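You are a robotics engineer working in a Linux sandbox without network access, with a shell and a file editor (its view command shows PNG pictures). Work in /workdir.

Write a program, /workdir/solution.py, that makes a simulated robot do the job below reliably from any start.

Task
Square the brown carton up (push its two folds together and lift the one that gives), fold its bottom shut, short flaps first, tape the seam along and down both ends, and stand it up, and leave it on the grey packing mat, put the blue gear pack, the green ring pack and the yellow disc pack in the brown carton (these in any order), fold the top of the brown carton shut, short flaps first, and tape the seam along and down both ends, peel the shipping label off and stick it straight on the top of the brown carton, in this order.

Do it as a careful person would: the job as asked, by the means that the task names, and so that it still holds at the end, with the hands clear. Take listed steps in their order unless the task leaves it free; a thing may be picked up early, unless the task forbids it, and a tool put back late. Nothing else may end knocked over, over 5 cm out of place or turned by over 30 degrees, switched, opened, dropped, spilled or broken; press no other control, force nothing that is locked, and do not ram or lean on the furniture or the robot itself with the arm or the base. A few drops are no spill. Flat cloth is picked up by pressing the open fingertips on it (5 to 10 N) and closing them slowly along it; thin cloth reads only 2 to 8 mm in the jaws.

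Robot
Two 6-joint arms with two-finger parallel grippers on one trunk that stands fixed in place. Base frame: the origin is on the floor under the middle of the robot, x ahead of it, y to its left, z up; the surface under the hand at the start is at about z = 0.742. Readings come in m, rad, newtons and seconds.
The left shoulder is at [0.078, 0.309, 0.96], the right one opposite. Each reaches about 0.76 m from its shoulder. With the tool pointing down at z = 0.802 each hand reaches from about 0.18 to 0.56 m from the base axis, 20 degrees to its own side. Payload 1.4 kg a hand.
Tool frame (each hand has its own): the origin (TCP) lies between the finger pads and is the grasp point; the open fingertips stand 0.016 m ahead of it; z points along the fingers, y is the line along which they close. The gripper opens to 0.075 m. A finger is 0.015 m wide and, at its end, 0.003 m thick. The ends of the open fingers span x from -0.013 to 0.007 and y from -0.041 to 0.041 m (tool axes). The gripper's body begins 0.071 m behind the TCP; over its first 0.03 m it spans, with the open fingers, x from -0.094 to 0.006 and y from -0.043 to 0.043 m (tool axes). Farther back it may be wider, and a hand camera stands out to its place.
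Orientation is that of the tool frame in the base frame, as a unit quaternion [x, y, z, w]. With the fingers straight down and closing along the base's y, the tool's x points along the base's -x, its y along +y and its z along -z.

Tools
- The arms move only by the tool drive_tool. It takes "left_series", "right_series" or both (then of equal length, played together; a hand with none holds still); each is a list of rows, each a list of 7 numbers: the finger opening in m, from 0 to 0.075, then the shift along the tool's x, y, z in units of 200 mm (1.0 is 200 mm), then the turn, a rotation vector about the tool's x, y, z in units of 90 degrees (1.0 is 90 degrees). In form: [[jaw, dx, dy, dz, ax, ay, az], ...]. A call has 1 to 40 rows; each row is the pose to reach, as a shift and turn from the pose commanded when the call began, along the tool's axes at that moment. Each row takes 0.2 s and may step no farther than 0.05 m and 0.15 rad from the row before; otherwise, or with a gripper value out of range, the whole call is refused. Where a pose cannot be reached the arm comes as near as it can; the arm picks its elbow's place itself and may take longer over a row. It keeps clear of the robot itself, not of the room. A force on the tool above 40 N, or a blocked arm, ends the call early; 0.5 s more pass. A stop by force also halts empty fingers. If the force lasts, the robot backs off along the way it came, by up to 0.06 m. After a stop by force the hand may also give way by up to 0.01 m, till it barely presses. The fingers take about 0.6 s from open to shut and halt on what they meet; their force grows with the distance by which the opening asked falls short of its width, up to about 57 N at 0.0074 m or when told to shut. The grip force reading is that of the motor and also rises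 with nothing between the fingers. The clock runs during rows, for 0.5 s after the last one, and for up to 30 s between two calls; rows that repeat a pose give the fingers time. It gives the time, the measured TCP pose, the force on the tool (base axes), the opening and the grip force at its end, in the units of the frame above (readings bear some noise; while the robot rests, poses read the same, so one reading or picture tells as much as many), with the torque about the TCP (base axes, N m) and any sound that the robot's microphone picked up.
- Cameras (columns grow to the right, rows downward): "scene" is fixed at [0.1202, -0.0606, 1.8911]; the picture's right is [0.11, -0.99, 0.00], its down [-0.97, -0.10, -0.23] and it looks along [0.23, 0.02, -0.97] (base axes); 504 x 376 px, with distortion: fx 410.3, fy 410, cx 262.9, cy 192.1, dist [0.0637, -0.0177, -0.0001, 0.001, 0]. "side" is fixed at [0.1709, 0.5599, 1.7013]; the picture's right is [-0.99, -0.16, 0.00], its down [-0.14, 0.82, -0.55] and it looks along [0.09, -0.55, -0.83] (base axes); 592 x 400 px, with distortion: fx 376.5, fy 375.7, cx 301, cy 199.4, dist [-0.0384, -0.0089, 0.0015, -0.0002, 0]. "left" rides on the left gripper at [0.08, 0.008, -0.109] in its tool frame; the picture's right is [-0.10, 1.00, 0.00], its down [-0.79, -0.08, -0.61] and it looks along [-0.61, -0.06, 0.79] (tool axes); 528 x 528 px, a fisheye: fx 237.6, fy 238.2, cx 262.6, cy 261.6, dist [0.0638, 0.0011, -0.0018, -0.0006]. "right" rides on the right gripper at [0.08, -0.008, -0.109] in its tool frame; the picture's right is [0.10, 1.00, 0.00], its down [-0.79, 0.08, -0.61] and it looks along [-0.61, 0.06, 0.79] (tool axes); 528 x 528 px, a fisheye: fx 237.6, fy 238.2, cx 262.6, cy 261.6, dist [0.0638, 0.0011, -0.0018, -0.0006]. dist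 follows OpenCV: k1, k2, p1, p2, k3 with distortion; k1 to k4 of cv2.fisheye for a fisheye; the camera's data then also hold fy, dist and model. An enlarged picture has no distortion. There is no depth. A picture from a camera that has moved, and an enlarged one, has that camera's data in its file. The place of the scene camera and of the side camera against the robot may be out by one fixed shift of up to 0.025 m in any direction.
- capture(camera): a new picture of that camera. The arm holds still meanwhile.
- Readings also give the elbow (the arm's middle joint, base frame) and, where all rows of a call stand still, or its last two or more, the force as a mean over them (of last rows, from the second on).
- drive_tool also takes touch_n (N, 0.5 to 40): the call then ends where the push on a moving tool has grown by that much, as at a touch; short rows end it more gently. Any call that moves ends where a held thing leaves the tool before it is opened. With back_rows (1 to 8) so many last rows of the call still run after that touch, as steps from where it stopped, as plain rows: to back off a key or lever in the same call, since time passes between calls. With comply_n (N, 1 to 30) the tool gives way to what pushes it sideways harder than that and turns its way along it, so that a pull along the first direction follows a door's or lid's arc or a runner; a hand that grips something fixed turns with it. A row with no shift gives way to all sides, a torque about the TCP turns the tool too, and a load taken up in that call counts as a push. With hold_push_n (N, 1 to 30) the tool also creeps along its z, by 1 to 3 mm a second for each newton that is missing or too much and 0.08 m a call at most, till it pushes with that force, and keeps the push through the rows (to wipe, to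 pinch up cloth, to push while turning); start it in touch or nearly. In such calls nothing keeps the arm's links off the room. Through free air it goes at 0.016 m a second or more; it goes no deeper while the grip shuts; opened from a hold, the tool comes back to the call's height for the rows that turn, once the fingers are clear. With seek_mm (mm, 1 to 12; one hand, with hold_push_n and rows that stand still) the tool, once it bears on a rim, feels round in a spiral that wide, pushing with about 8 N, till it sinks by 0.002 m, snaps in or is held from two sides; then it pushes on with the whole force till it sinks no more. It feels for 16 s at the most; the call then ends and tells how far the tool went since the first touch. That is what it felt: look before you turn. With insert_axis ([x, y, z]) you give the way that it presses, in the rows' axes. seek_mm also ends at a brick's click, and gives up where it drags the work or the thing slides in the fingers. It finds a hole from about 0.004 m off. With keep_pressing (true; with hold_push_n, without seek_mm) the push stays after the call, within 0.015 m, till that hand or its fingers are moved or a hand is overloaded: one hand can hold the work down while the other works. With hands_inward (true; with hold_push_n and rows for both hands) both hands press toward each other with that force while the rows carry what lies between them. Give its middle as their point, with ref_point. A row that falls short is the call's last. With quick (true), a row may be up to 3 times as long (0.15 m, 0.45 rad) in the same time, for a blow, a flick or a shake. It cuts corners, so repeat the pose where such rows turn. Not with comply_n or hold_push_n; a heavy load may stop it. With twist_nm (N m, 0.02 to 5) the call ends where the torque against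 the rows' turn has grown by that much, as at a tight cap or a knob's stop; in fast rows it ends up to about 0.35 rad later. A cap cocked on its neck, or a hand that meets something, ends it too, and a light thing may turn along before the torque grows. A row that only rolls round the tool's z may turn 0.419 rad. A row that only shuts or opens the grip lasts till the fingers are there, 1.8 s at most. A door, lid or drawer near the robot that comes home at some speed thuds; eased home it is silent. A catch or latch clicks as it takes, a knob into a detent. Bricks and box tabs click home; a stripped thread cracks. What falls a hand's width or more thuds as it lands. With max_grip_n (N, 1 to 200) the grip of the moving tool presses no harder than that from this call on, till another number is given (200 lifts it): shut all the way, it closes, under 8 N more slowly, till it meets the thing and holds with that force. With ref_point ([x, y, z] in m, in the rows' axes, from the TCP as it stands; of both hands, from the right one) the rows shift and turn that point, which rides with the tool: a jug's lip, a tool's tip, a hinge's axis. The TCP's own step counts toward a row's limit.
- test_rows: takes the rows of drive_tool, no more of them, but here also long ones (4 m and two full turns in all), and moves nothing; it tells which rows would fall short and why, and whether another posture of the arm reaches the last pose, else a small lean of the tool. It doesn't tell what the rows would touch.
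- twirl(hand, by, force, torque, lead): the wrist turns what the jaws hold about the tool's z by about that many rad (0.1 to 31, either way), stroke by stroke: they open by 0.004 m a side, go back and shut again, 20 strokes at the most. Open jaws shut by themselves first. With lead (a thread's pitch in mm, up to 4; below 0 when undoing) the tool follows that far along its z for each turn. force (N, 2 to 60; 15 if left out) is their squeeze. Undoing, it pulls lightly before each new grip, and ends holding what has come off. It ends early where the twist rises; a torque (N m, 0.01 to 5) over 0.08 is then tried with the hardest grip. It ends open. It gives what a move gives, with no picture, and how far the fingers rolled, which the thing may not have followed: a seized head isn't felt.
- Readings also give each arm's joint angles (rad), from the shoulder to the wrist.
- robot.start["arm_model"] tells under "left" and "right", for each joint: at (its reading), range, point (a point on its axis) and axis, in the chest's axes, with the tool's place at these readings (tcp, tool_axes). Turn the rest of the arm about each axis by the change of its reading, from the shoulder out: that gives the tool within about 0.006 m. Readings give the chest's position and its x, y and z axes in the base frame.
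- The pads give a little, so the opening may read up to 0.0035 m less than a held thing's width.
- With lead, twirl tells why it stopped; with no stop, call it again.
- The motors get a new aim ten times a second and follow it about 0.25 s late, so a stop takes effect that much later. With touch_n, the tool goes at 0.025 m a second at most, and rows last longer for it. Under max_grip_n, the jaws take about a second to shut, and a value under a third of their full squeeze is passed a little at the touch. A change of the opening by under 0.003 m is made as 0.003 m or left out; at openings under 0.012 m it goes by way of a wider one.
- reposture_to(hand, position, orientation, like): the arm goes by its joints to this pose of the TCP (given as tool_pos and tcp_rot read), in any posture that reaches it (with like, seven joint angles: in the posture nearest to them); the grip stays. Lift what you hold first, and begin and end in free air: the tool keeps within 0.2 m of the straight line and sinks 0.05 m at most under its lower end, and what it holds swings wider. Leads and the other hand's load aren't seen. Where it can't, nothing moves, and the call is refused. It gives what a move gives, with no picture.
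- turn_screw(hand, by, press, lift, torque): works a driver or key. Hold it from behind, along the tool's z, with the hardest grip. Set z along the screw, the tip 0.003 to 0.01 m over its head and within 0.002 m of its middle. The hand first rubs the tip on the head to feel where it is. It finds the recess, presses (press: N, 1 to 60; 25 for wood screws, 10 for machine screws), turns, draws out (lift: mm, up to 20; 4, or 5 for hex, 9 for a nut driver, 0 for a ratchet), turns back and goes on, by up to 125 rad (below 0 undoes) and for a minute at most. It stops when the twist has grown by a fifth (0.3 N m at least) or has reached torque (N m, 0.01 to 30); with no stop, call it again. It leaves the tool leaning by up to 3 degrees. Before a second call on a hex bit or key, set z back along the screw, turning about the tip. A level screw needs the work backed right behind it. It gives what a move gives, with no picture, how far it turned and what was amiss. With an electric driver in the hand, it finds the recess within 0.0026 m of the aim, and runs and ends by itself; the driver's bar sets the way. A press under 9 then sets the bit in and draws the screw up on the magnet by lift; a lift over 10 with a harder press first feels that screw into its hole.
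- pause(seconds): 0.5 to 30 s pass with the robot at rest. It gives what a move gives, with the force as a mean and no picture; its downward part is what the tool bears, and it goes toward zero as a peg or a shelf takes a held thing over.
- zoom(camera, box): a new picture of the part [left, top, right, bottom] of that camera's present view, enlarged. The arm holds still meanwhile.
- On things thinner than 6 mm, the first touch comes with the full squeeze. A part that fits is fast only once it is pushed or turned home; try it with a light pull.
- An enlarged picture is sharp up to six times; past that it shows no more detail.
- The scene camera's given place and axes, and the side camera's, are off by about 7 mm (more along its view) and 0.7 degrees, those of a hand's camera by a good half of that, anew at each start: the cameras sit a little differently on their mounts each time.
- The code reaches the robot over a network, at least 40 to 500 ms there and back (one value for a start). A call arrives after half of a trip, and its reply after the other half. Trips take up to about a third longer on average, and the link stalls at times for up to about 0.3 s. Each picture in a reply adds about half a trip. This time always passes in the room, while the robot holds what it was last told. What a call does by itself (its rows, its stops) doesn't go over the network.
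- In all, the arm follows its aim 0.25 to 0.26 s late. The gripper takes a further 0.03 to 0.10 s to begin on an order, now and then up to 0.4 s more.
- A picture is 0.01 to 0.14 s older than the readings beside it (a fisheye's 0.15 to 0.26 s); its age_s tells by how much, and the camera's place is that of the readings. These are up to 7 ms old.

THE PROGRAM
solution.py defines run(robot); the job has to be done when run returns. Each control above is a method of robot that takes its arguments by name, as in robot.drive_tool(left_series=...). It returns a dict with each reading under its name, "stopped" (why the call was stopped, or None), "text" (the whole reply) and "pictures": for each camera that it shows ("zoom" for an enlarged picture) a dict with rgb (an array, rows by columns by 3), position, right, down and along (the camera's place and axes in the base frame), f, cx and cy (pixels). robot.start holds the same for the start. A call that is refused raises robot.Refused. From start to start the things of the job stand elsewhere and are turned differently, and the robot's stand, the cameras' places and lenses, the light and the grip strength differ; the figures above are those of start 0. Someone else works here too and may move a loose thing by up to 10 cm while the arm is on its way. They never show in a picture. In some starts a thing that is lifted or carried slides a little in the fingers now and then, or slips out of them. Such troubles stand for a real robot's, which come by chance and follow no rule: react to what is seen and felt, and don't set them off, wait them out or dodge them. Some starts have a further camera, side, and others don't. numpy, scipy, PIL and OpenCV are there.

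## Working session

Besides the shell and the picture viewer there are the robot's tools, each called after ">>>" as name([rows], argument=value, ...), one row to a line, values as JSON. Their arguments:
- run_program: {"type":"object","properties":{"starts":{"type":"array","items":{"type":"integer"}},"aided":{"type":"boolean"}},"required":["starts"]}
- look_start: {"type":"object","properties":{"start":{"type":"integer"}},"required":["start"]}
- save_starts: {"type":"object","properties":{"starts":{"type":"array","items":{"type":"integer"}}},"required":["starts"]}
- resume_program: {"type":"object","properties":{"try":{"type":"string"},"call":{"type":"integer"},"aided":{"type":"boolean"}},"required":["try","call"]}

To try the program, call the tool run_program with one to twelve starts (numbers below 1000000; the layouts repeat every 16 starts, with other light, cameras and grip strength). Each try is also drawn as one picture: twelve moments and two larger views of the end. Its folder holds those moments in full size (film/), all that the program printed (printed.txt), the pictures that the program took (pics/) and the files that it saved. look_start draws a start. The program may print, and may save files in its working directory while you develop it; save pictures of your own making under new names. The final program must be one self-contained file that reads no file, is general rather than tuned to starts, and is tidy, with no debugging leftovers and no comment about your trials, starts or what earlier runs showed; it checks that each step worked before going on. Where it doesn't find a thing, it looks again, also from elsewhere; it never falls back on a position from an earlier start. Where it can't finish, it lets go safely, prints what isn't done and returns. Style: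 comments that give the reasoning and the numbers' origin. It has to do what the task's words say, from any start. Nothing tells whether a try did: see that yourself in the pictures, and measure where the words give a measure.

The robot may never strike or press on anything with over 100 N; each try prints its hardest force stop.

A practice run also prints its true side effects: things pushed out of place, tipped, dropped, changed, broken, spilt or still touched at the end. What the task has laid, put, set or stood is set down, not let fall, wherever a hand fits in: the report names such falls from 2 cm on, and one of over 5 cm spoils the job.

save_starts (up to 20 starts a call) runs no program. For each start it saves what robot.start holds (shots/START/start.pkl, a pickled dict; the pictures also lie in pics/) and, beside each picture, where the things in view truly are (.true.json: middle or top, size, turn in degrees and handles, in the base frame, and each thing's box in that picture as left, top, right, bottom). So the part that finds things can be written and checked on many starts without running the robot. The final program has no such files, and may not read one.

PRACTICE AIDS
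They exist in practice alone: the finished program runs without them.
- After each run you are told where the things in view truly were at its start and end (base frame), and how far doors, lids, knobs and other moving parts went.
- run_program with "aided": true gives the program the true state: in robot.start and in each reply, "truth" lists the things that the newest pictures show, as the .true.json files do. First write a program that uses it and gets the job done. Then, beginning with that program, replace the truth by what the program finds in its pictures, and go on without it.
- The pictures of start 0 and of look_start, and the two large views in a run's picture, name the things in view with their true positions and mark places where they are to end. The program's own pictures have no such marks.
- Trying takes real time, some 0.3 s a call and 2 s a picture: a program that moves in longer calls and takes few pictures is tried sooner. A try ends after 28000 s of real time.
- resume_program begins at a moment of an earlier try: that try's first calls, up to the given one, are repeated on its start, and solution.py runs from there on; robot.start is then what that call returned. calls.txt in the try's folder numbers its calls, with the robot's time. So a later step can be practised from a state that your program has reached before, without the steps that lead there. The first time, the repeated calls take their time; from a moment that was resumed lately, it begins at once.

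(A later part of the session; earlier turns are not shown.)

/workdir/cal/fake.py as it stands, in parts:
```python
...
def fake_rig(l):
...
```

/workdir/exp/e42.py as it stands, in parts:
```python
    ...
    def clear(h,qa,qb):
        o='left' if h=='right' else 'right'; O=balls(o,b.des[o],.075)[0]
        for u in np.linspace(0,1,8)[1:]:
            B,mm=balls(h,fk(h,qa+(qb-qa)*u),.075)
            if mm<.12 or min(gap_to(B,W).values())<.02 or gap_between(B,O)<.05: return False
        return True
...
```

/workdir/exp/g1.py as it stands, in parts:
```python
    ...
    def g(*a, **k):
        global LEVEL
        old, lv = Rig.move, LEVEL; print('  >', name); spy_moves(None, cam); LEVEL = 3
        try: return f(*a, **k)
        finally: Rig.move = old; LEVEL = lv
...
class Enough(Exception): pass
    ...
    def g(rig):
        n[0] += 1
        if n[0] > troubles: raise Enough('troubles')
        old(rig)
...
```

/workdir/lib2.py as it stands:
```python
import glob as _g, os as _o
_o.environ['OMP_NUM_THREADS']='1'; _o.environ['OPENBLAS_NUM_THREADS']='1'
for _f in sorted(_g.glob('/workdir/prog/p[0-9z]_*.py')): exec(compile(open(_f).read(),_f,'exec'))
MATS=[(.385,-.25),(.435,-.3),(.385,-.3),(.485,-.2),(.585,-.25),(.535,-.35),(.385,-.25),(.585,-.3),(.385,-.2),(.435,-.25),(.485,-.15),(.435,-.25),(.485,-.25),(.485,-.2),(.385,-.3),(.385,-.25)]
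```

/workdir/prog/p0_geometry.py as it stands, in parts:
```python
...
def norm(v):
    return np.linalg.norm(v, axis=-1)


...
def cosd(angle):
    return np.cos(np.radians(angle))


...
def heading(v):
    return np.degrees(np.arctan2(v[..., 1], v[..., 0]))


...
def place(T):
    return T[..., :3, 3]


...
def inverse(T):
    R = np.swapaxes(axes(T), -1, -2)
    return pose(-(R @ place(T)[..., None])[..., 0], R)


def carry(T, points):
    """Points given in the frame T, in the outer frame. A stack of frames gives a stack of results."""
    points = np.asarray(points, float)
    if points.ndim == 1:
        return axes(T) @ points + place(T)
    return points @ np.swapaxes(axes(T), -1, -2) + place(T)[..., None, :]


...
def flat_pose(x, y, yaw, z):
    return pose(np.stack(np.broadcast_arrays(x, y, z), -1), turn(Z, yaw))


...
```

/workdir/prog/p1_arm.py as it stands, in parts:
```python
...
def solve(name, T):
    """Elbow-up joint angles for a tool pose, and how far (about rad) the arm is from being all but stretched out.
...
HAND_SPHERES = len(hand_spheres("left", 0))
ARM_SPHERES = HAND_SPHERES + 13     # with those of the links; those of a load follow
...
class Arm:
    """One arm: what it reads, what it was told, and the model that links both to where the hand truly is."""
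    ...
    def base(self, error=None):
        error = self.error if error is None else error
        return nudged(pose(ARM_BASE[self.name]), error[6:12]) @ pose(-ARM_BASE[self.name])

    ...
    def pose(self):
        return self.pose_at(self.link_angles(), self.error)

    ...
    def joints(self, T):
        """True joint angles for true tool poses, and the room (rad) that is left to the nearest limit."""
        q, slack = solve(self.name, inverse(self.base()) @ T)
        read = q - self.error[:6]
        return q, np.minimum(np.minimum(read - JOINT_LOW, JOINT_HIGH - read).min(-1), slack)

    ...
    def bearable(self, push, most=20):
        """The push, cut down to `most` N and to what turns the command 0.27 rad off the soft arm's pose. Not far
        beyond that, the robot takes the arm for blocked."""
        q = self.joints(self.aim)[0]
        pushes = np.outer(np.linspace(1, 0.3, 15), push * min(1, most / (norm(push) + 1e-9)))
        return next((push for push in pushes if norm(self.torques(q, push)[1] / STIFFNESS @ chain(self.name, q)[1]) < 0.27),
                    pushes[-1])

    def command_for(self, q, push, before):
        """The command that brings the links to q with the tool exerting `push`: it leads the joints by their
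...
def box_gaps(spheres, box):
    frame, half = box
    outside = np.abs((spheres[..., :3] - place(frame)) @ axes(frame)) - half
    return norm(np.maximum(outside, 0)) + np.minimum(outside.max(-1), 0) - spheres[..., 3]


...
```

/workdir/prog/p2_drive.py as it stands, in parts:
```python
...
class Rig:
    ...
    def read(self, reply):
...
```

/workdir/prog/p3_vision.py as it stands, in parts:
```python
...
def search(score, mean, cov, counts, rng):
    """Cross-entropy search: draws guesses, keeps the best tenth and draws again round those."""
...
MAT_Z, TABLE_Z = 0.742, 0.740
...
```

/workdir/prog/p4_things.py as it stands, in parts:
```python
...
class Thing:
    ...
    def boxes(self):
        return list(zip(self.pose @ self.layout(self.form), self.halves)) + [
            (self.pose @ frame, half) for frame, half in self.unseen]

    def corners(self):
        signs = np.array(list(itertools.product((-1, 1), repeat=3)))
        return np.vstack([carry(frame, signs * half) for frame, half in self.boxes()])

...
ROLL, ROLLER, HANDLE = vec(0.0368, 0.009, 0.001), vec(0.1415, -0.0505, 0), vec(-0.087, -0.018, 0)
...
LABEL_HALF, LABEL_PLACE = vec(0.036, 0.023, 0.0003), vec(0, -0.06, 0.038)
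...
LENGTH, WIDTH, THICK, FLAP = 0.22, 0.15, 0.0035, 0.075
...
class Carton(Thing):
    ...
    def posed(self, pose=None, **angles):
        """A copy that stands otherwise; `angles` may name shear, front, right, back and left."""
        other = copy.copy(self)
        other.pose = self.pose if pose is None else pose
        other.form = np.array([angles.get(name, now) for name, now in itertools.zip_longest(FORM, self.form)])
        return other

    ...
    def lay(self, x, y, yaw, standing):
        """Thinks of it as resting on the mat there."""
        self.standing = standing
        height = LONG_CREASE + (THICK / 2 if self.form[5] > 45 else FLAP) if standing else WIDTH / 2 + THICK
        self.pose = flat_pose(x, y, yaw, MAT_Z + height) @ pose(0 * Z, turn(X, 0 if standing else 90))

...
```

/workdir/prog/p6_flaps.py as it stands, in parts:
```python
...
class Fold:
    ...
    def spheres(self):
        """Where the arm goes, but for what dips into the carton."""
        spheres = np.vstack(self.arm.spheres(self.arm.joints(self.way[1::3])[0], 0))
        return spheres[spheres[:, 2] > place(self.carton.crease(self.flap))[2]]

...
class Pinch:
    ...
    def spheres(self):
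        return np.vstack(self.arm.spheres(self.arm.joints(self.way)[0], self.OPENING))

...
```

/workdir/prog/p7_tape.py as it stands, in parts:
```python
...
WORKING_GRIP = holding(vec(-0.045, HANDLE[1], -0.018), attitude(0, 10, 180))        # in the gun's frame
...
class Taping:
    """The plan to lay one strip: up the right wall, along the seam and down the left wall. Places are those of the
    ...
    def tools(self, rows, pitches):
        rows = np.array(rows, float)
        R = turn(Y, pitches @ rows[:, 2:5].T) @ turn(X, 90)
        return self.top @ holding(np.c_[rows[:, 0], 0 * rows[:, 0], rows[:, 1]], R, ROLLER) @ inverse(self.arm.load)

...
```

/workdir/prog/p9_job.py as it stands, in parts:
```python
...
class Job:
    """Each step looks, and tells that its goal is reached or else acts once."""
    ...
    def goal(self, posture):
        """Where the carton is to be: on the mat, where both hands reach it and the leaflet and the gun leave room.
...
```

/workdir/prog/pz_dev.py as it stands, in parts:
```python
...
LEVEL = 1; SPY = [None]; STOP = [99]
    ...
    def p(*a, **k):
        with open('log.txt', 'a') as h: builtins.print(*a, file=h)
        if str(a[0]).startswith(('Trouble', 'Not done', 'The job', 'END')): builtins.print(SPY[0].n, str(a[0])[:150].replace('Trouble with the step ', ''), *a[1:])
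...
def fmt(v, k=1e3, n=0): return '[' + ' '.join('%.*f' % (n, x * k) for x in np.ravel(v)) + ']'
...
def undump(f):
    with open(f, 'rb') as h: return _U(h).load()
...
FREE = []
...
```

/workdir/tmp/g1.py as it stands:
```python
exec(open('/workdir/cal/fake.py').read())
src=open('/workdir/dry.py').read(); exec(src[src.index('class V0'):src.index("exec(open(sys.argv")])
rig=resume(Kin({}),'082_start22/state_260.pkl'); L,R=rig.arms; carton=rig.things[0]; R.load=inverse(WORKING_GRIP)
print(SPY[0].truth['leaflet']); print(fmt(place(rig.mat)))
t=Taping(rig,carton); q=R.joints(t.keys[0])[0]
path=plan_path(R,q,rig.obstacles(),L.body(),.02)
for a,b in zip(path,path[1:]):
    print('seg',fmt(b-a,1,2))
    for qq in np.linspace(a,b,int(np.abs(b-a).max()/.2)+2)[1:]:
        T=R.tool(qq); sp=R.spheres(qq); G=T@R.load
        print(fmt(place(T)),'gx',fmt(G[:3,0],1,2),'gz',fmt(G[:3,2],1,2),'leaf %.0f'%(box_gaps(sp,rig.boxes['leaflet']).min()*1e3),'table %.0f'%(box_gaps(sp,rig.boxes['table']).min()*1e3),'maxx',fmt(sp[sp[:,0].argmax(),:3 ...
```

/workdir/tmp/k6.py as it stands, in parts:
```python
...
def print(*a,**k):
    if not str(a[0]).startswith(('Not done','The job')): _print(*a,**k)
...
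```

```bash
cd /workdir; sed -n '/^def stand_up/,$p' prog/p5_carton.py; cat > tmp/s9.py <<'EOF'
exec(open('/workdir/cal/fake.py').read()); LEVEL=0
def sweep(c,goal,fe):
    pts=np.c_[fe.corners(),np.zeros(16)]; pts=np.vstack([pts,(pts[:,None]+pts[None]).reshape(-1,4)/2]); wall=goal@pose(-X*WIDTH/2); g=[]
    for sh in (2,45,90,105,120,135):
        t=c.posed(shear=sh); p=carry(wall,X*WIDTH/2*cosd(sh)); t.lay(*p[:2],heading(goal[:3,0]),False)
        g.append(min(box_gaps(pts,b).min() for b in t.boxes()))
    return min(g)
for l in range(16):
    rig=fake_rig(l); job=Job(rig.robot); job.rig=rig; c,gun,fe=rig.things[:3]; g=job.goal('flat'); w=g@pose(-X*WIDTH/2); o=[]
    for dx,dy,yaw in ((0,0,-96),(-.03,0,-96),(0,-.04,-96),(0,0,-88),(-.02,-.02,-90),(-.04,0,-90)):
        o.append(sweep(c,flat_pose(w[0,3]+dx,w[1,3]+dy,yaw,MAT_Z)@pose(X*WIDTH/2),fe))
    st=[]
    for posture,form in (('bottom up',(90,0,0,0,0,0,0,0,0)),('upright',(90,-23,0,0,0,90,90,90,90))):
        t=c.posed(); t.form=np.array(form,float); gg=job.goal(posture); t.lay(*place(gg)[:2],-85.5,True); pts=np.c_[fe.corners(),np.zeros(16)];pts=np.vstack([pts,(pts[:,None]+pts[None]).reshape(-1,4)/2])
        st.append(min(box_gaps(pts,b).min() for b in t.boxes()))
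    print(l,MATS[l],fmt(place(w)[:2]),fmt(carry(fe.pose,LABEL_PLACE)[:2]),'%.0f'%heading(fe.pose[:3,0]),fmt(o),fmt(st))
EOF
python3 tmp/s9.py
```

```text
def stand_up(rig, carton, goal):
    """The right hand pinches the upper long flap, carries the lying carton to the goal and swings it up onto its
    far end. The wrist can't make the whole quarter turn, so the hand begins ahead of the flap. In the air the
    carton's weight bends that flap by some 11 degrees; it lands on its front edge and is tipped upright on that."""
    arm = rig.right
    edge = vec(0, -WIDTH / 2 - THICK, -LONG_CREASE - (THICK / 2 if carton.form[5] > 45 else FLAP))
    angles, lifts = vec(0, 15, 35, 55, 70, 70, 80, 90), vec(0, 0.02, 0.035, 0.035, 0.03, 0, 0, 0)
    edges = blend(carton.foot @ pose(-Y * edge[2]), goal @ pose(Y * edge[1]), vec(0, 0.05, 0.4, 0.8, 1, 1, 1, 1)[:, None])
    poses = edges @ pose(np.outer(lifts, Z), turn(X, 90 - angles)) @ pose(-edge)
    crease = vec(WIDTH / 2 * cosd(carton.form[0]), WIDTH / 2 + THICK / 2, LONG_CREASE)
    level = carton.pose @ pose(crease, turn(X, carton.form[3]))

    def make(along, height, swing, ahead, behind, side):
        grips = pose(np.c_[along, 0 * along, height], turn(Y, swing) @ turn(Z, (side > 0) * 180) @ DOWN)
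        leads = (np.outer(ahead, (1, 0.8, 0.4, 0, 0, 0, 0, 0)) - np.outer(behind, (0, 0, 0, 0, 0, 0, 0.4, 1))
                 + (0, 3, 8, 12, 11, 8, 3, 0))
        ways = poses @ pose(crease, turn(X, -leads)) @ grips[:, None]
        first, back = pose(place(level @ grips), axes(ways[:, 0])), (FLAP + 0.026 - height)[:, None]
        return [np.concatenate([shifted(first, back * level[:3, 2])[:, None], first[:, None], ways,
                                shifted(ways[:, -1], back * (Z - 0.5 * goal[:3, 1]))[:, None]], 1)]

    way, = rig.plan(arm, "stand the carton up", make,
                    [(-0.05, 0.01, 0.07), (0.03, 0.042, 0.055), (-25, 0, 45), (15, 22, 32), (0, 2, 14), (-1, 1)],
                    {0: {}, 1: {"but": ()}, 3: {}, 6: {}, 9: {}, 10: {}}, gap=0.06, but=["carton"], beside=FAR_AWAY)
    arm.point = 0 * Z
    rig.park(rig.left)
    rig.travel(arm, way[0], 0.06)
    check_carton(rig, arm, carton)
    pinch(rig, arm, way)
    rig.move({arm: way[2:7]}, step=0.012, rest=2)
    watch(rig, arm)  #dev
    rig.move({arm: way[7:-1]}, step=0.008, rest=2)
    watch(rig, arm)  #dev
    rig.set_jaw(arm, 0.04)
    rig.move({arm: way[-1]})
    carton.lay(*place(goal)[:2], heading(goal[:3, 0]), True)


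def roll_over(rig, carton, goal):
    """Two fingertips squeeze the end walls of the half-shut carton at its centre of mass, 0.012 m toward its open
    end. They lift it and turn a quarter turn with it, its top away from the robot; their pads' friction is enough to
    take it along."""
    axle = pose(carry(carton.pose, (0.012 if carton.form[5] > 45 else -0.012) * Z), turn(Z, wrap(carton.yaw + 90, 180) - 90))
    corners = carry(inverse(axle), carton.corners())
    # The wrists can't make the whole turn; the mat tips the carton through the last 15 degrees.
    frames = blend(axle, goal, np.linspace(0, 1, 5)[:, None]) @ pose(0 * Z, turn(X, -np.linspace(0, 75, 5)))
    frames[:, 2, 3] = MAT_Z + 0.014 - (axes(frames) @ corners.T)[:, 2].min(1)
    frames = np.array([axle, *frames, frames[-1]])
    frames[-1, 2, 3] = MAT_Z - 0.004 + corners[:, 1].max()

    def grip(arm):
        inward = -MIRROR[arm.name] * X
        walls, normals = frames @ pose(-inward * (LENGTH / 2 + THICK)), axes(frames) @ inward
        first, last = (shifted(walls[k], 0.02 * Z - 0.03 * normals[k]) for k in (0, -1))
        track = np.array([first, *walls, last])

        def make(ahead, tilt, roll):
            R = turn(X, ahead) @ attitude(heading(inward), tilt, roll)
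            points = leading(R, inward)
            return only(gripping(R, inward) & (inward @ R[..., 2].T > 0.55), track @ holding(0 * Z, R, points)[:, None]), points

        checks = {k: {"touched": [(frames[np.clip(k - 1, 0, 6)], vec(LENGTH / 2 + THICK, 0.125, 0.125))]}
                  for k in (0, 1, 2, 4, 6, 7, 8)}
        return *rig.plan(arm, "roll the carton over", make, [(20, 65, 110), (33, 42, 50), (-180, 180)], checks,
                         gap=0, but=["carton"], beside=FAR_AWAY), normals

    def lead(part, squeeze, **options):
        rig.move({arm: way[1:-1][part] for arm, (way, _, _) in grips.items()},
                 {arm: squeeze * (inward[part] + 0.1 * Z) for arm, (_, _, inward) in grips.items()}, **options)
        swung(rig)  #dev
        # Without the carton between them, the soft arms close in by 0.03 m.
        return norm(rig.left.where() - rig.right.where()) > LENGTH - 0.01

    grips = {arm: grip(arm) for arm in rig.arms}
    for arm, (way, arm.point, inward) in grips.items():
        rig.travel(arm, way[0], 0)
        check_carton(rig, arm, carton)
        rig.settle(arm, shifted(way[1], -0.008 * inward[0]), 0.002, step=0.012)
    lead(0, 1, step=0.004)
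    held = (lead(0, 6, least=3, rest=1) and lead(1, 6, step=0.008) and lead(slice(2, 6), 6, least=5, rest=1)
            and lead(6, 6, step=0.006, rest=2))
    rig.move({arm: arm.aim for arm in grips}, dict.fromkeys(grips, 0 * Z), least=3)
    rig.move({arm: shifted(arm.aim, place(way[-1]) - place(way[-2])) for arm, (way, _, _) in grips.items()}, step=0.01)
    vars(carton).update(vars(carton.tumbled()[2 if carton.standing else 0]))
    carton.lay(*place(goal)[:2], heading(goal[:3, 0]), carton.standing)
    if not held:
        raise Mishap("the carton has slipped")
0 (0.385, -0.25) [435 -160] [505 128] -121 [4 23 32 13 29 18] [93 93]
1 (0.435, -0.3) [485 -210] [531 10] -90 [-1 -1 14 -2 -1 -1] [15 49]
2 (0.385, -0.3) [435 -210] [552 -6] -116 [-1 -0 5 -2 1 -1] [13 37]
3 (0.485, -0.2) [490 -120] [665 59] -75 [12 41 22 32 52 64] [158 158]
4 (0.585, -0.25) [525 -160] [686 73] -78 [16 38 41 31 49 65] [177 123]
5 (0.535, -0.35) [490 -260] [631 -40] -90 [0 12 21 3 21 36] [100 104]
6 (0.385, -0.25) [435 -160] [550 64] -101 [1 1 22 0 3 7] [61 61]
7 (0.585, -0.3) [525 -210] [747 15] -85 [62 92 71 87 102 120] [214 164]
8 (0.385, -0.2) [435 -120] [481 110] -90 [-1 -0 21 -1 4 -2] [98 98]
9 (0.435, -0.25) [485 -160] [531 60] -90 [-1 -1 14 -2 -1 -1] [53 53]
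10 (0.485, -0.15) [490 -90] [655 84] -103 [3 27 3 19 34 53] [152 152]
11 (0.435, -0.25) [485 -160] [531 60] -90 [-1 -1 14 -2 -1 -1] [53 53]
12 (0.485, -0.25) [490 -160] [657 -7] -94 [7 36 5 24 40 60] [122 122]
13 (0.485, -0.2) [490 -120] [577 144] -62 [27 29 56 17 37 26] [162 162]
14 (0.385, -0.3) [435 -210] [527 -27] -61 [-1 -2 -1 -1 2 3] [9 28]
15 (0.385, -0.25) [435 -160] [585 -22] -65 [-1 6 -1 2 12 33] [57 57]
```

```bash
cd /workdir; cat > tmp/b2.py <<'EOF'
exec(open('/workdir/cal/replay.py').read())
class S: fake=1; n=0
SPY[0]=S; LEVEL=0
import re
def told(a,T,push):
    q=a.joints(T)[0]; return a.spheres(solve(a.name,a.command_for(q,push,q))[0],0.0)
for s in (50,54,51,52,53,55,58,59,60,61,62,63):
    L=open('/workdir/runs/105_start%d/log.txt'%s).read()
    for name in ('front bottom','front top'):
        m=re.search(r'== fold the %s flap at call (\d+)'%name,L)
        if not m: continue
        job,T=undump('/workdir/runs/105_start%d/state_%s.pkl'%(s,m.group(1))); rig=job.rig; g=job.gun
        rig.things.remove(g); rig.right.held=g; rig.right.load=inverse(WORKING_GRIP); FREE.clear()
        t=Taping(rig,job.carton,not job.packed); a,b=rig.arms
        if not t.far_hold: print(s,name,'no hold'); continue
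        way,a.point=t.far_hold; a.aim=way[1]; push=a.bearable(-(11 if t.light else 5)*Z); b.point=carry(b.load,ROLLER)
        for x in (a,b): x.base=lambda e=None:np.eye(4) if 0 else Arm.base(x,e)
        del a.base,b.base
        Tr=t.tools(t.stretches['far'][-1:],t.pitches)[0]; A=told(a,way[1],push); B=told(b,Tr,5*t.top[:3,0])[:ARM_SPHERES]
        for x,P in ((a,A),(b,B)): P[:,:3]=carry(inverse(x.base()),P[:,:3])
        D=norm(A[:,None,:3]-B[None,:,:3])-A[:,None,3]-B[None,:,3]; H=HAND_SPHERES; i,j=np.unravel_index(D[H:,H:].argmin(),(13,13))
        Tl=t.tools(t.stretches['lift'][-1:],t.pitches)[0]; C=told(b,Tl,0*Z); C[:,:3]=carry(inverse(b.base()),C[:,:3])
        print(s,name[6:],fmt([f for f,n in FREE[-3:]],1,2),'far %.0f'%t.pitches[2],'ll %.0f (%d,%d) lh %.0f hl %.0f hh %.0f'%(D[H:,H:].min()*1e3,i,j,D[H:,:H].min()*1e3,D[:H,H:].min()*1e3,D[:H,:H].min()*1e3),'bar %.0f %.0f'%(box_gaps(C[:ARM_SPHERES],rig.boxes['crossbar']).min()*1e3,box_gaps(b.spheres(b.joints(Tl)[0])[:ARM_SPHERES],rig.boxes['crossbar']).min()*1e3),box_gaps(C[:ARM_SPHERES],rig.boxes['crossbar']).argmin()-H,fmt(b.error[6:9]),fmt(a.error[6:9]))
EOF
python3 tmp/b2.py
```

```text
50 bottom [0.87 0.94 1.00] far -1 ll 34 (8,5) lh 111 hl 55 hh 44 bar 39 13 9 [4 5 2] [13 -2 2]
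54 bottom [0.72 0.93 0.99] far -1 ll 40 (7,5) lh 109 hl 71 hh 66 bar 33 10 9 [-3 3 4] [3 5 0]
54 top [0.66 0.91 1.00] far 4 ll 55 (8,5) lh 176 hl 70 hh 54 bar 12 9 8 [-2 3 3] [3 5 0]
51 bottom [0.97 1.00 1.00] far -1 ll 53 (7,5) lh 136 hl 43 hh 80 bar 15 15 9 [-0 -8 -0] [3 -8 1]
51 top [0.81 1.00 1.00] far -2 ll 65 (8,5) lh 176 hl 67 hh 64 bar 17 11 8 [-0 -9 -0] [3 -8 0]
52 bottom [0.98 1.00 0.98] far -4 ll 53 (7,5) lh 109 hl 60 hh 87 bar 31 26 9 [11 4 -0] [4 4 -0]
52 top [1.00 1.00 1.00] far -3 ll 98 (12,5) lh 212 hl 50 hh 83 bar 26 31 12 [11 5 -1] [4 4 -0]
53 bottom [1.00 0.83 1.00] far -4 ll 37 (7,5) lh 133 hl 51 hh 58 bar 32 28 9 [3 2 1] [13 1 -1]
53 top [0.92 0.52 1.00] far -3 ll 30 (12,5) lh 165 hl 155 hh 110 bar 18 24 8 [4 2 0] [13 1 -0]
55 bottom [1.00 1.00 1.00] far -4 ll 55 (7,5) lh 109 hl 53 hh 18 bar 32 28 9 [7 -1 -1] [3 -4 -1]
55 top [1.00 0.80 1.00] far -4 ll 61 (8,5) lh 181 hl 49 hh 58 bar 46 54 7 [7 -1 -0] [3 -4 0]
58 bottom [0.91 0.97 1.00] far -1 ll 51 (7,5) lh 127 hl 22 hh 30 bar 12 14 9 [5 3 -1] [7 1 -1]
58 top [0.62 1.00 1.00] far -4 ll 65 (8,4) lh 197 hl 65 hh 119 bar -0 8 7 [4 3 -1] [7 1 -1]
59 bottom [0.97 1.00 1.00] far -2 ll 61 (7,5) lh 132 hl 45 hh 48 bar 22 16 9 [-5 -2 1] [-6 -1 0]
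59 top [0.69 0.93 1.00] far 4 ll 68 (7,5) lh 169 hl 89 hh 75 bar 10 10 8 [-5 -2 -0] [-6 -1 0]
60 bottom [0.99 0.96 1.00] far -1 ll 37 (10,1) lh 82 hl 79 hh 54 bar 36 16 9 [5 -9 -0] [-15 -7 4]
60 top [0.48 0.96 1.00] far 3 ll 73 (7,5) lh 160 hl 82 hh 49 bar -1 6 9 [5 -9 -1] [-15 -7 4]
61 bottom [0.97 0.92 1.00] far -2 ll 50 (7,5) lh 107 hl 37 hh 28 bar 28 16 9 [8 10 -1] [3 6 -0]
61 top [0.73 1.00 1.00] far -4 ll 78 (11,5) lh 166 hl 100 hh 75 bar 5 10 8 [9 9 -3] [2 5 1]
62 bottom [1.00 0.97 1.00] far -4 ll 44 (10,1) lh 91 hl 69 hh 32 bar 32 20 9 [19 -5 -1] [10 -5 -1]
62 top [1.00 0.93 1.00] far -4 ll 80 (5,4) lh 190 hl 48 hh 84 bar -3 22 8 [20 -5 -2] [10 -5 -3]
63 bottom [1.00 1.00 1.00] far -3 ll 65 (5,5) lh 136 hl 52 hh 88 bar 15 17 9 [-1 4 0] [-9 4 2]
63 top [0.30 0.92 1.00] far 2 ll 75 (7,5) lh 178 hl 60 hh 92 bar -2 2 8 [-0 4 -0] [-8 3 1]
```

```bash
cd /workdir; wc -l prog/*.py; cat mk2.sh; cat exp/g1.py; cat prog/p9_job.py
```

```text
   142 prog/p0_geometry.py
   311 prog/p1_arm.py
   206 prog/p2_drive.py
   377 prog/p3_vision.py
   464 prog/p4_things.py
   246 prog/p5_carton.py
   224 prog/p6_flaps.py
   244 prog/p7_tape.py
   255 prog/p8_fill.py
   313 prog/p9_job.py
   154 prog/pz_dev.py
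  2936 total
#!/bin/bash
# mk2.sh [exp file]: builds solution.py from prog/ (with the dev part and the experiment if one is given)
cd /workdir
if [ -z "$1" ]; then cat prog/p[0-9]_*.py | grep -v '#dev$' > solution.py; else cat prog/p[0-9]_*.py prog/pz_dev.py "$@" > solution.py; fi
python3 -m py_compile solution.py; date

def spied(name, cam='scene'):
    """logs every move made inside the function of that name"""
    owner, key = (globals(), name) if '.' not in name else (None, name.split('.')[1])
    f = globals()[name] if owner else getattr(globals()[name.split('.')[0]], key)
    def g(*a, **k):
        global LEVEL
        old, lv = Rig.move, LEVEL; print('  >', name); spy_moves(None, cam); LEVEL = 3
        try: return f(*a, **k)
        finally: Rig.move = old; LEVEL = lv
    if owner: owner[key] = g
    else: setattr(globals()[name.split('.')[0]], key, g)
class Enough(Exception): pass
def capped(troubles=6, real=3900):
    global back_off
    old, n, oldm = back_off, [0], Rig.move
    def g(rig):
        n[0] += 1
        if n[0] > troubles: raise Enough('troubles')
        old(rig)
    back_off = g
    olde = Job.empty_hands
    def e(s):
        if _time.time() - SPY[0].t0 > real: raise Enough('time')
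        olde(s)
    Job.empty_hands = e
def run(robot):
    global LEVEL; LEVEL=1; TRACE[:]=[4,'b','t']; to_file(); STOP[0]=99; capped()
    spied('roll_over')
    spy = Spy(robot)
    try: Job(spy).work()
    except Enough as e: print('END', e)
    except Exception:
        import traceback; print('END', traceback.format_exc()[-600:])
    print('END real %.0f cpu %.0f'%(_time.time()-SPY[0].t0,_time.process_time()))


# ---------------------------------------------------------------------------------------------------------
# The job
# ---------------------------------------------------------------------------------------------------------
# A fit or a search that finds nothing to work with fails with one of the latter two.
TROUBLES = Mishap, ValueError, IndexError


def back_off(rig):
    """After a mishap: ends both hands' pushes at once, takes note of a load that has slipped out, and draws clear."""
    for arm in rig.arms:
        if not arm.in_step:
            rig.regain_step(arm)
    with contextlib.suppress(Mishap):
        rig.move({arm: arm.pose for arm in rig.arms}, dict.fromkeys(rig.arms, 0 * Z), least=2, rest=3)
    for arm in rig.arms:
        if arm.held and arm.gap < 0.01:
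            thing, arm.held, fell = arm.held, None, arm.pose @ arm.load
            thing.pose, thing.share = flat_pose(*place(fell)[:2], heading(fell[:3, 0]), thing.rest_z), 0
            rig.things.append(thing)
        with contextlib.suppress(Mishap):
            if not arm.held and arm.gap > 0.001:
                rig.set_jaw(arm, max(arm.gap, 0.025))
            if np.delete(arm.body(), np.s_[HAND_SPHERES:ARM_SPHERES], 0)[:, 2].min() < 1:
                away = hovering(arm.aim @ pose(-0.02 * Z * (not arm.held)), 0.02)
                way = [T for T in (away, hovering(away, 0.04)) if arm.joints(T)[1] > 0.05]
                # Where the hand can't go straight up, the shoulder alone lifts it.
                rig.move({arm: way or arm.tool(arm.joints(arm.aim)[0] + (0, -0.12, 0, 0, 0, 0))}, step=0.012)
    for arm in rig.arms:
        if not arm.held:
            with contextlib.suppress(Mishap):
                rig.park(arm)


class Job:
    """Each step looks, and tells that its goal is reached or else acts once."""

    def __init__(self, robot):
        self.rig = Rig(robot)
        self.carton, self.gun, self.feeder = Carton(), new_gun(), new_feeder()
        self.packs = [new_pack(colour) for colour in ("green", "blue", "yellow")]
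        self.packed = {}        # the poses of the packs that are in the carton, in the frame of its foot
        self.views, self.gun_home, self.gun_stand = [], None, None
        self.doubt = None       # about the carton, since it was last seen
        self.fussy = False      # about the carton's place: so it is after a mishap, till the carton has been moved
        self.count = 0          # of the steps that are done
        self.tries = 0          # of an act that the present step doesn't repeat without end

    def steps(self):
        """What is to be done, how, and in how many rounds at most."""
        def closing(end):
            return [(f"fold the {flap} {end} flap", functools.partial(self.fold, flap), 9)
                    for flap in ("left", "right", "back", "front")] + [(f"tape the {end}", self.tape, 16)]

        return [("find the things", self.survey, 6), ("make room", self.make_room, 8),
                ("slide the flat carton into reach", self.slide, 9), ("square the carton up", self.square, 8),
                ("stand it on its top", self.stand, 5), *closing("bottom"),
                ("lay the gun aside", self.lay_gun_aside, 6), ("stand the carton up", self.turn_over, 9),
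                *((f"put the {pack.name} in", functools.partial(self.stow, pack), 16) for pack in self.packs),
                *closing("top"), ("put the gun back", self.return_gun, 8), ("stick the label on", self.label, 5),
                ("leave the carton on the mat", self.leave, 2)]

    def look(self):
        if self.doubt is not None:
            see_carton(self.rig, self.carton, **self.doubt)
        self.doubt = None
        for pack, at in self.packed.items():
            pack.pose = self.carton.foot @ at

    def goal(self, posture):
        """Where the carton is to be: on the mat, where both hands reach it and the leaflet and the gun leave room.
        Bottom up it may stand partly beside the mat."""
        x, y, _ = place(self.rig.mat)
        if posture == "flat":
            foot = flat_pose(np.clip(0.49, x - 0.06, x + 0.05), np.clip(-0.12, y + 0.06, y + 0.09), -96, MAT_Z)
            return foot @ pose(X * WIDTH / 2)
        if posture == "bottom up":
            return flat_pose(max(0.44, x - 0.14), min(-0.165, y + 0.14), -85.5, MAT_Z)
        return flat_pose(np.clip(0.44, x - 0.075, x + 0.075), np.clip(-0.165, y - 0.09, y + 0.09), -85.5, MAT_Z)

    def off(self, goal, shift, yaw):
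        return (np.abs(place(goal) - place(self.carton.foot))[:2] > shift).any() or abs(
            wrap(self.carton.yaw - heading(goal[:3, 0]))) > yaw

    def overhang(self):
        """How far the carton's walls stand out over the mat's edge."""
        return (np.abs(carry(inverse(self.rig.mat), self.carton.corners()[:32])) - MAT_HALF)[:, :2].max()

    def survey(self):
        rig, things = self.rig, [self.carton, self.gun, self.feeder, *self.packs]
        if not self.views:
            self.views = get_bearings(rig)
        missing = [thing for thing in things if thing.share < 0.42 and find_anywhere(thing, self.views, rig.mat) < 0.42]
        note('   found', *(t.name + ' %.2f' % t.share for t in things))  #dev
        if missing:
            for arm in rig.arms:
                around = carry(rig.mat, MAT_POINTS[::4] - 0.25 * MIRROR[arm.name] * Y)
                self.views.append(look_from(rig, arm, around, (0.3, 0.55), avoid=self.views))
            return False
        face_flat_right(self.carton, nearest_views(self.views, place(self.carton.pose), 6))
        report(rig, self.carton, [], (self.carton.pose, 0))  #dev
        rig.things, self.views, self.gun_home = things, [], self.gun.pose
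        del rig.boxes["unseen"]
        return True

    def see_pack(self, pack):
        first_of(lambda arm: see(self.rig, pack, [arm], 0.015, 8), self.rig.arms[::1 if pack.pose[1, 3] > 0.13 else -1])

    def make_room(self):
        """Moves a pack that the standing carton would come too near to, for its own sake or for the hand's."""
        rig, ends = self.rig, [self.goal(posture) for posture in ("bottom up", "upright")]
        space = blend(*ends, 0.5), vec(LENGTH / 2 + 0.005, WIDTH / 2 + 0.005 + norm(place(ends[0]) - place(ends[1])) / 2, 0.18)
        for pack in self.packs:
            gap = box_gaps(carry_spheres(pack.pose, pack.spheres), space).min()
            rig.boxes["carton's space"] = space
            hindered = gap < 0.025 or gap < 0.06 and upright_grips(rig, pack, alike(pack, np.arange(4) / 4)).max() < 0.5
            spots, handy = free_spots(rig, pack) if hindered else (None, None)
            del rig.boxes["carton's space"]
            if hindered:
                self.see_pack(pack)
                return bring_pack(rig, pack, handy if len(handy) else spots)
        return True

    def slide(self):
        self.look()
        if not self.off(self.goal("flat"), (0.015, 0.035), 7):
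            return True
        self.doubt = dict(shift=0.02, yaw=8, shear=0.5)
        slide_flat(self.rig, self.carton, self.goal("flat"))

    def square(self):
        self.look()
        shear = self.carton.angle("shear")
        if shear > 75:
            return True
        if shear < 15 and self.fussy and not self.slide():
            return False
        self.doubt = dict(shear=10, others=[copy.copy(self.carton)])
        square_up(self.rig, self.carton)

    def stand(self):
        self.look()
        if self.carton.standing:
            return True
        self.doubt = dict(shift=0.015, others=[copy.copy(self.carton)])
        stand_up(self.rig, self.carton, self.goal("bottom up"))

    def in_place(self):
        """Draws the carton back by a long flap if the work has shifted it, unless tape holds that flap down."""
        self.look()
        carton, upright = self.carton, self.carton.form[5] > 45
        goal = self.goal("upright" if upright else "bottom up")
        astray = self.off(goal, *((0.01, 3) if self.fussy else (0.025, 8))) or upright and self.overhang() > 0.015
        if astray and carton.angle("front") < 60:
            self.doubt, self.fussy = dict(shift=0.015), False
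            drag_carton(self.rig, carton, goal, sum(pack.mass for pack in self.packed))
        return self.doubt is None

    def fold(self, flap):
        self.look()
        # The packs keep a short flap from going down as far as in the empty carton.
        if self.carton.angle(flap) > (36 if flap in ("front", "back") else 72 if self.packed else 85):
            return True
        if self.in_place():
            self.doubt = dict(shift=0.015, yaw=6, scan=[flap])
            if flap in ("front", "back"):
                fold_long_flap(self.rig, self.carton, flap)
            elif flap == "left" and not self.packed and abs(self.carton.angle("shear") - 90) > 2.5 and not self.tries:
                self.tries = 1
                true_up(self.rig, self.carton)
            else:
                self.tries = 0
                fold_short_flap(self.rig, self.carton, flap, not self.packed)

    def tape(self):
        rig, gun = self.rig, self.gun
        self.look()
        if self.tries and (tape_lies(rig, self.carton) or self.tries == 3 and self.carton.angle("front") > 75):
            return True
        for flap in ("back", "front"):      # the fingers that hold the flaps shut have to land outside their edges
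            if self.carton.angle(flap) < 33:
                return self.fold(flap)
        if not self.in_place():
            return False
        rig.park(rig.left)
        see(rig, gun, [rig.right], 0.015, 8)
        if not can_take_gun(rig, gun):
            return move_gun(rig, gun, self.gun_home, False)
        self.gun_stand = gun.pose if self.gun_stand is None else self.gun_stand
        pick_up(rig, rig.right, gun, gun.pose @ WORKING_GRIP, HANDLE_OPENING, HANDLE_WIDTH)
        rig.right.source = self.gun_stand, HANDLE_OPENING
        taping = Taping(rig, self.carton, not self.packed)
        self.doubt = dict(shift=0.015, yaw=6, scan=["front", "back"])
        taping.begin()
        taping.finish()
        self.tries += 1
        taping.part()

    def lay_gun_aside(self):
        """The gun has been put back by now. If it slipped on the way, it may lie where the carton is to swing."""
        rig, gun = self.rig, self.gun
        if gun.share == 0:
            see(rig, gun, [rig.right], 0.015, 8)
        if box_gaps(carry_spheres(gun.pose, gun.spheres), (self.carton.foot, vec(0.17, 0.2, 0.2))).min() > 0:
            return True
        move_gun(rig, gun, self.gun_home, False)

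    def return_gun(self):
        see(self.rig, self.gun, [self.rig.right], 0.015, 8)
        miss = twist_between(self.gun.pose, self.gun_home)
        if norm(miss[:2]) < 0.02 and abs(miss[5]) < math.radians(12):
            return True
        move_gun(self.rig, self.gun, self.gun_home, True)

    def turn_over(self):
        self.look()
        carton = self.carton
        if carton.standing and carton.form[5] > 45:
            return True
        self.doubt = dict(shift=0.015, yaw=6, others=carton.tumbled())
        if carton.pose[0, 2] < -0.6:        # its open end faces the robot
            stand_up(self.rig, carton, self.goal("upright"))
        else:
            roll_over(self.rig, carton, self.goal("bottom up"))

    def fetch(self, pack):
        """Brings a pack to where the right hand can take it upright. If there's no room, the nearest other one gives way."""
        spots = free_spots(self.rig, pack)[1]
        if not len(spots):
            pack = min((other for other in self.packs if other is not pack and other not in self.packed),
                       key=lambda other: norm(place(other.pose) - ARM_BASE["right"]))
            self.see_pack(pack)
            spots = free_spots(self.rig, pack)[0]
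            spots = spots[norm(place(spots) - place(pack.pose)) > 0.12]
        bring_pack(self.rig, pack, spots)

    def stow(self, pack):
        rig, carton, (first, second, _) = self.rig, self.carton, self.packs
        if not self.in_place():
            return False
        if pack.share == 0 and inside(carton, pack) is not None:    # it has slipped out over the carton
            look_inside(rig, carton, pack)
            if pack.share < 0.3:
                self.see_pack(pack)
        at = inside(carton, pack)
        if at is not None:
            self.packed[pack] = inverse(carton.foot) @ pack.pose
            if pack is not first or abs(at[1]) > WIDTH / 2 - pack.halves[0, 1] - 0.007:
                return True
            del self.packed[pack]
            push_aside(rig, carton, pack, np.sign(at[1]))
        else:
            self.see_pack(pack)
            likes = alike(pack, np.arange(4) / 4)
            free = upright_grips(rig, pack, likes)
            if free.max() < 0.4:
                return self.fetch(pack)
            rig.park(rig.left)
            take_pack(rig, rig.right, pack, likes[free.argmax()], pack_grip(pack))
            across = 0.008 if pack is first else -0.008 * np.sign(inside(carton, first)[1])
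            lower_pack(rig, carton, across, FLOOR + 2 * second.halves[0, 2] * (pack not in (first, second)))
        look_inside(rig, carton, pack)

    def label(self):
        rig = self.rig
        self.look()
        if label_shows(rig, self.carton):
            return True
        see(rig, self.feeder, [rig.left])
        labelling = first_of(lambda arm: Labelling(rig, arm, self.feeder, self.carton), rig.arms)
        labelling.peel()
        mark(self, 'peeled')  #dev
        self.doubt = {}
        labelling.stick()
        labelling.smooth()

    def leave(self):
        self.look()
        return self.overhang() < 0.04

    def empty_hands(self):
        for arm in self.rig.arms:
            if arm.held:
                put_back(self.rig, arm)

    def achieve(self, what, step, rounds):
        for _ in range(rounds):
            try:
                self.empty_hands()
                if step():
                    return True
            except TROUBLES as trouble:
                print(f"Trouble with the step '{what}': {trouble}.")
                if not isinstance(trouble, Mishap): print('END', __import__('traceback').format_exc()[-500:])  #dev
                self.fussy = True
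                back_off(self.rig)
        return False

    def work(self):
        steps = self.steps()
        while self.count < len(steps) and self.achieve(*steps[self.count]):
            self.count, self.tries, self.fussy = self.count + 1, 0, False
            mark(self, steps[self.count - 1][0])  #dev
            if self.count == STOP[0]: return  #dev
        undone = [what for what, _, _ in steps[self.count:]]
        if not self.achieve("draw the hands clear", lambda: [self.rig.park(arm) for arm in self.rig.arms], 3):
            undone.append("draw the hands clear")
        print("Not done: " + "; ".join(undone) if undone else "The job is done.")


def run(robot):
    Job(robot).work()
```

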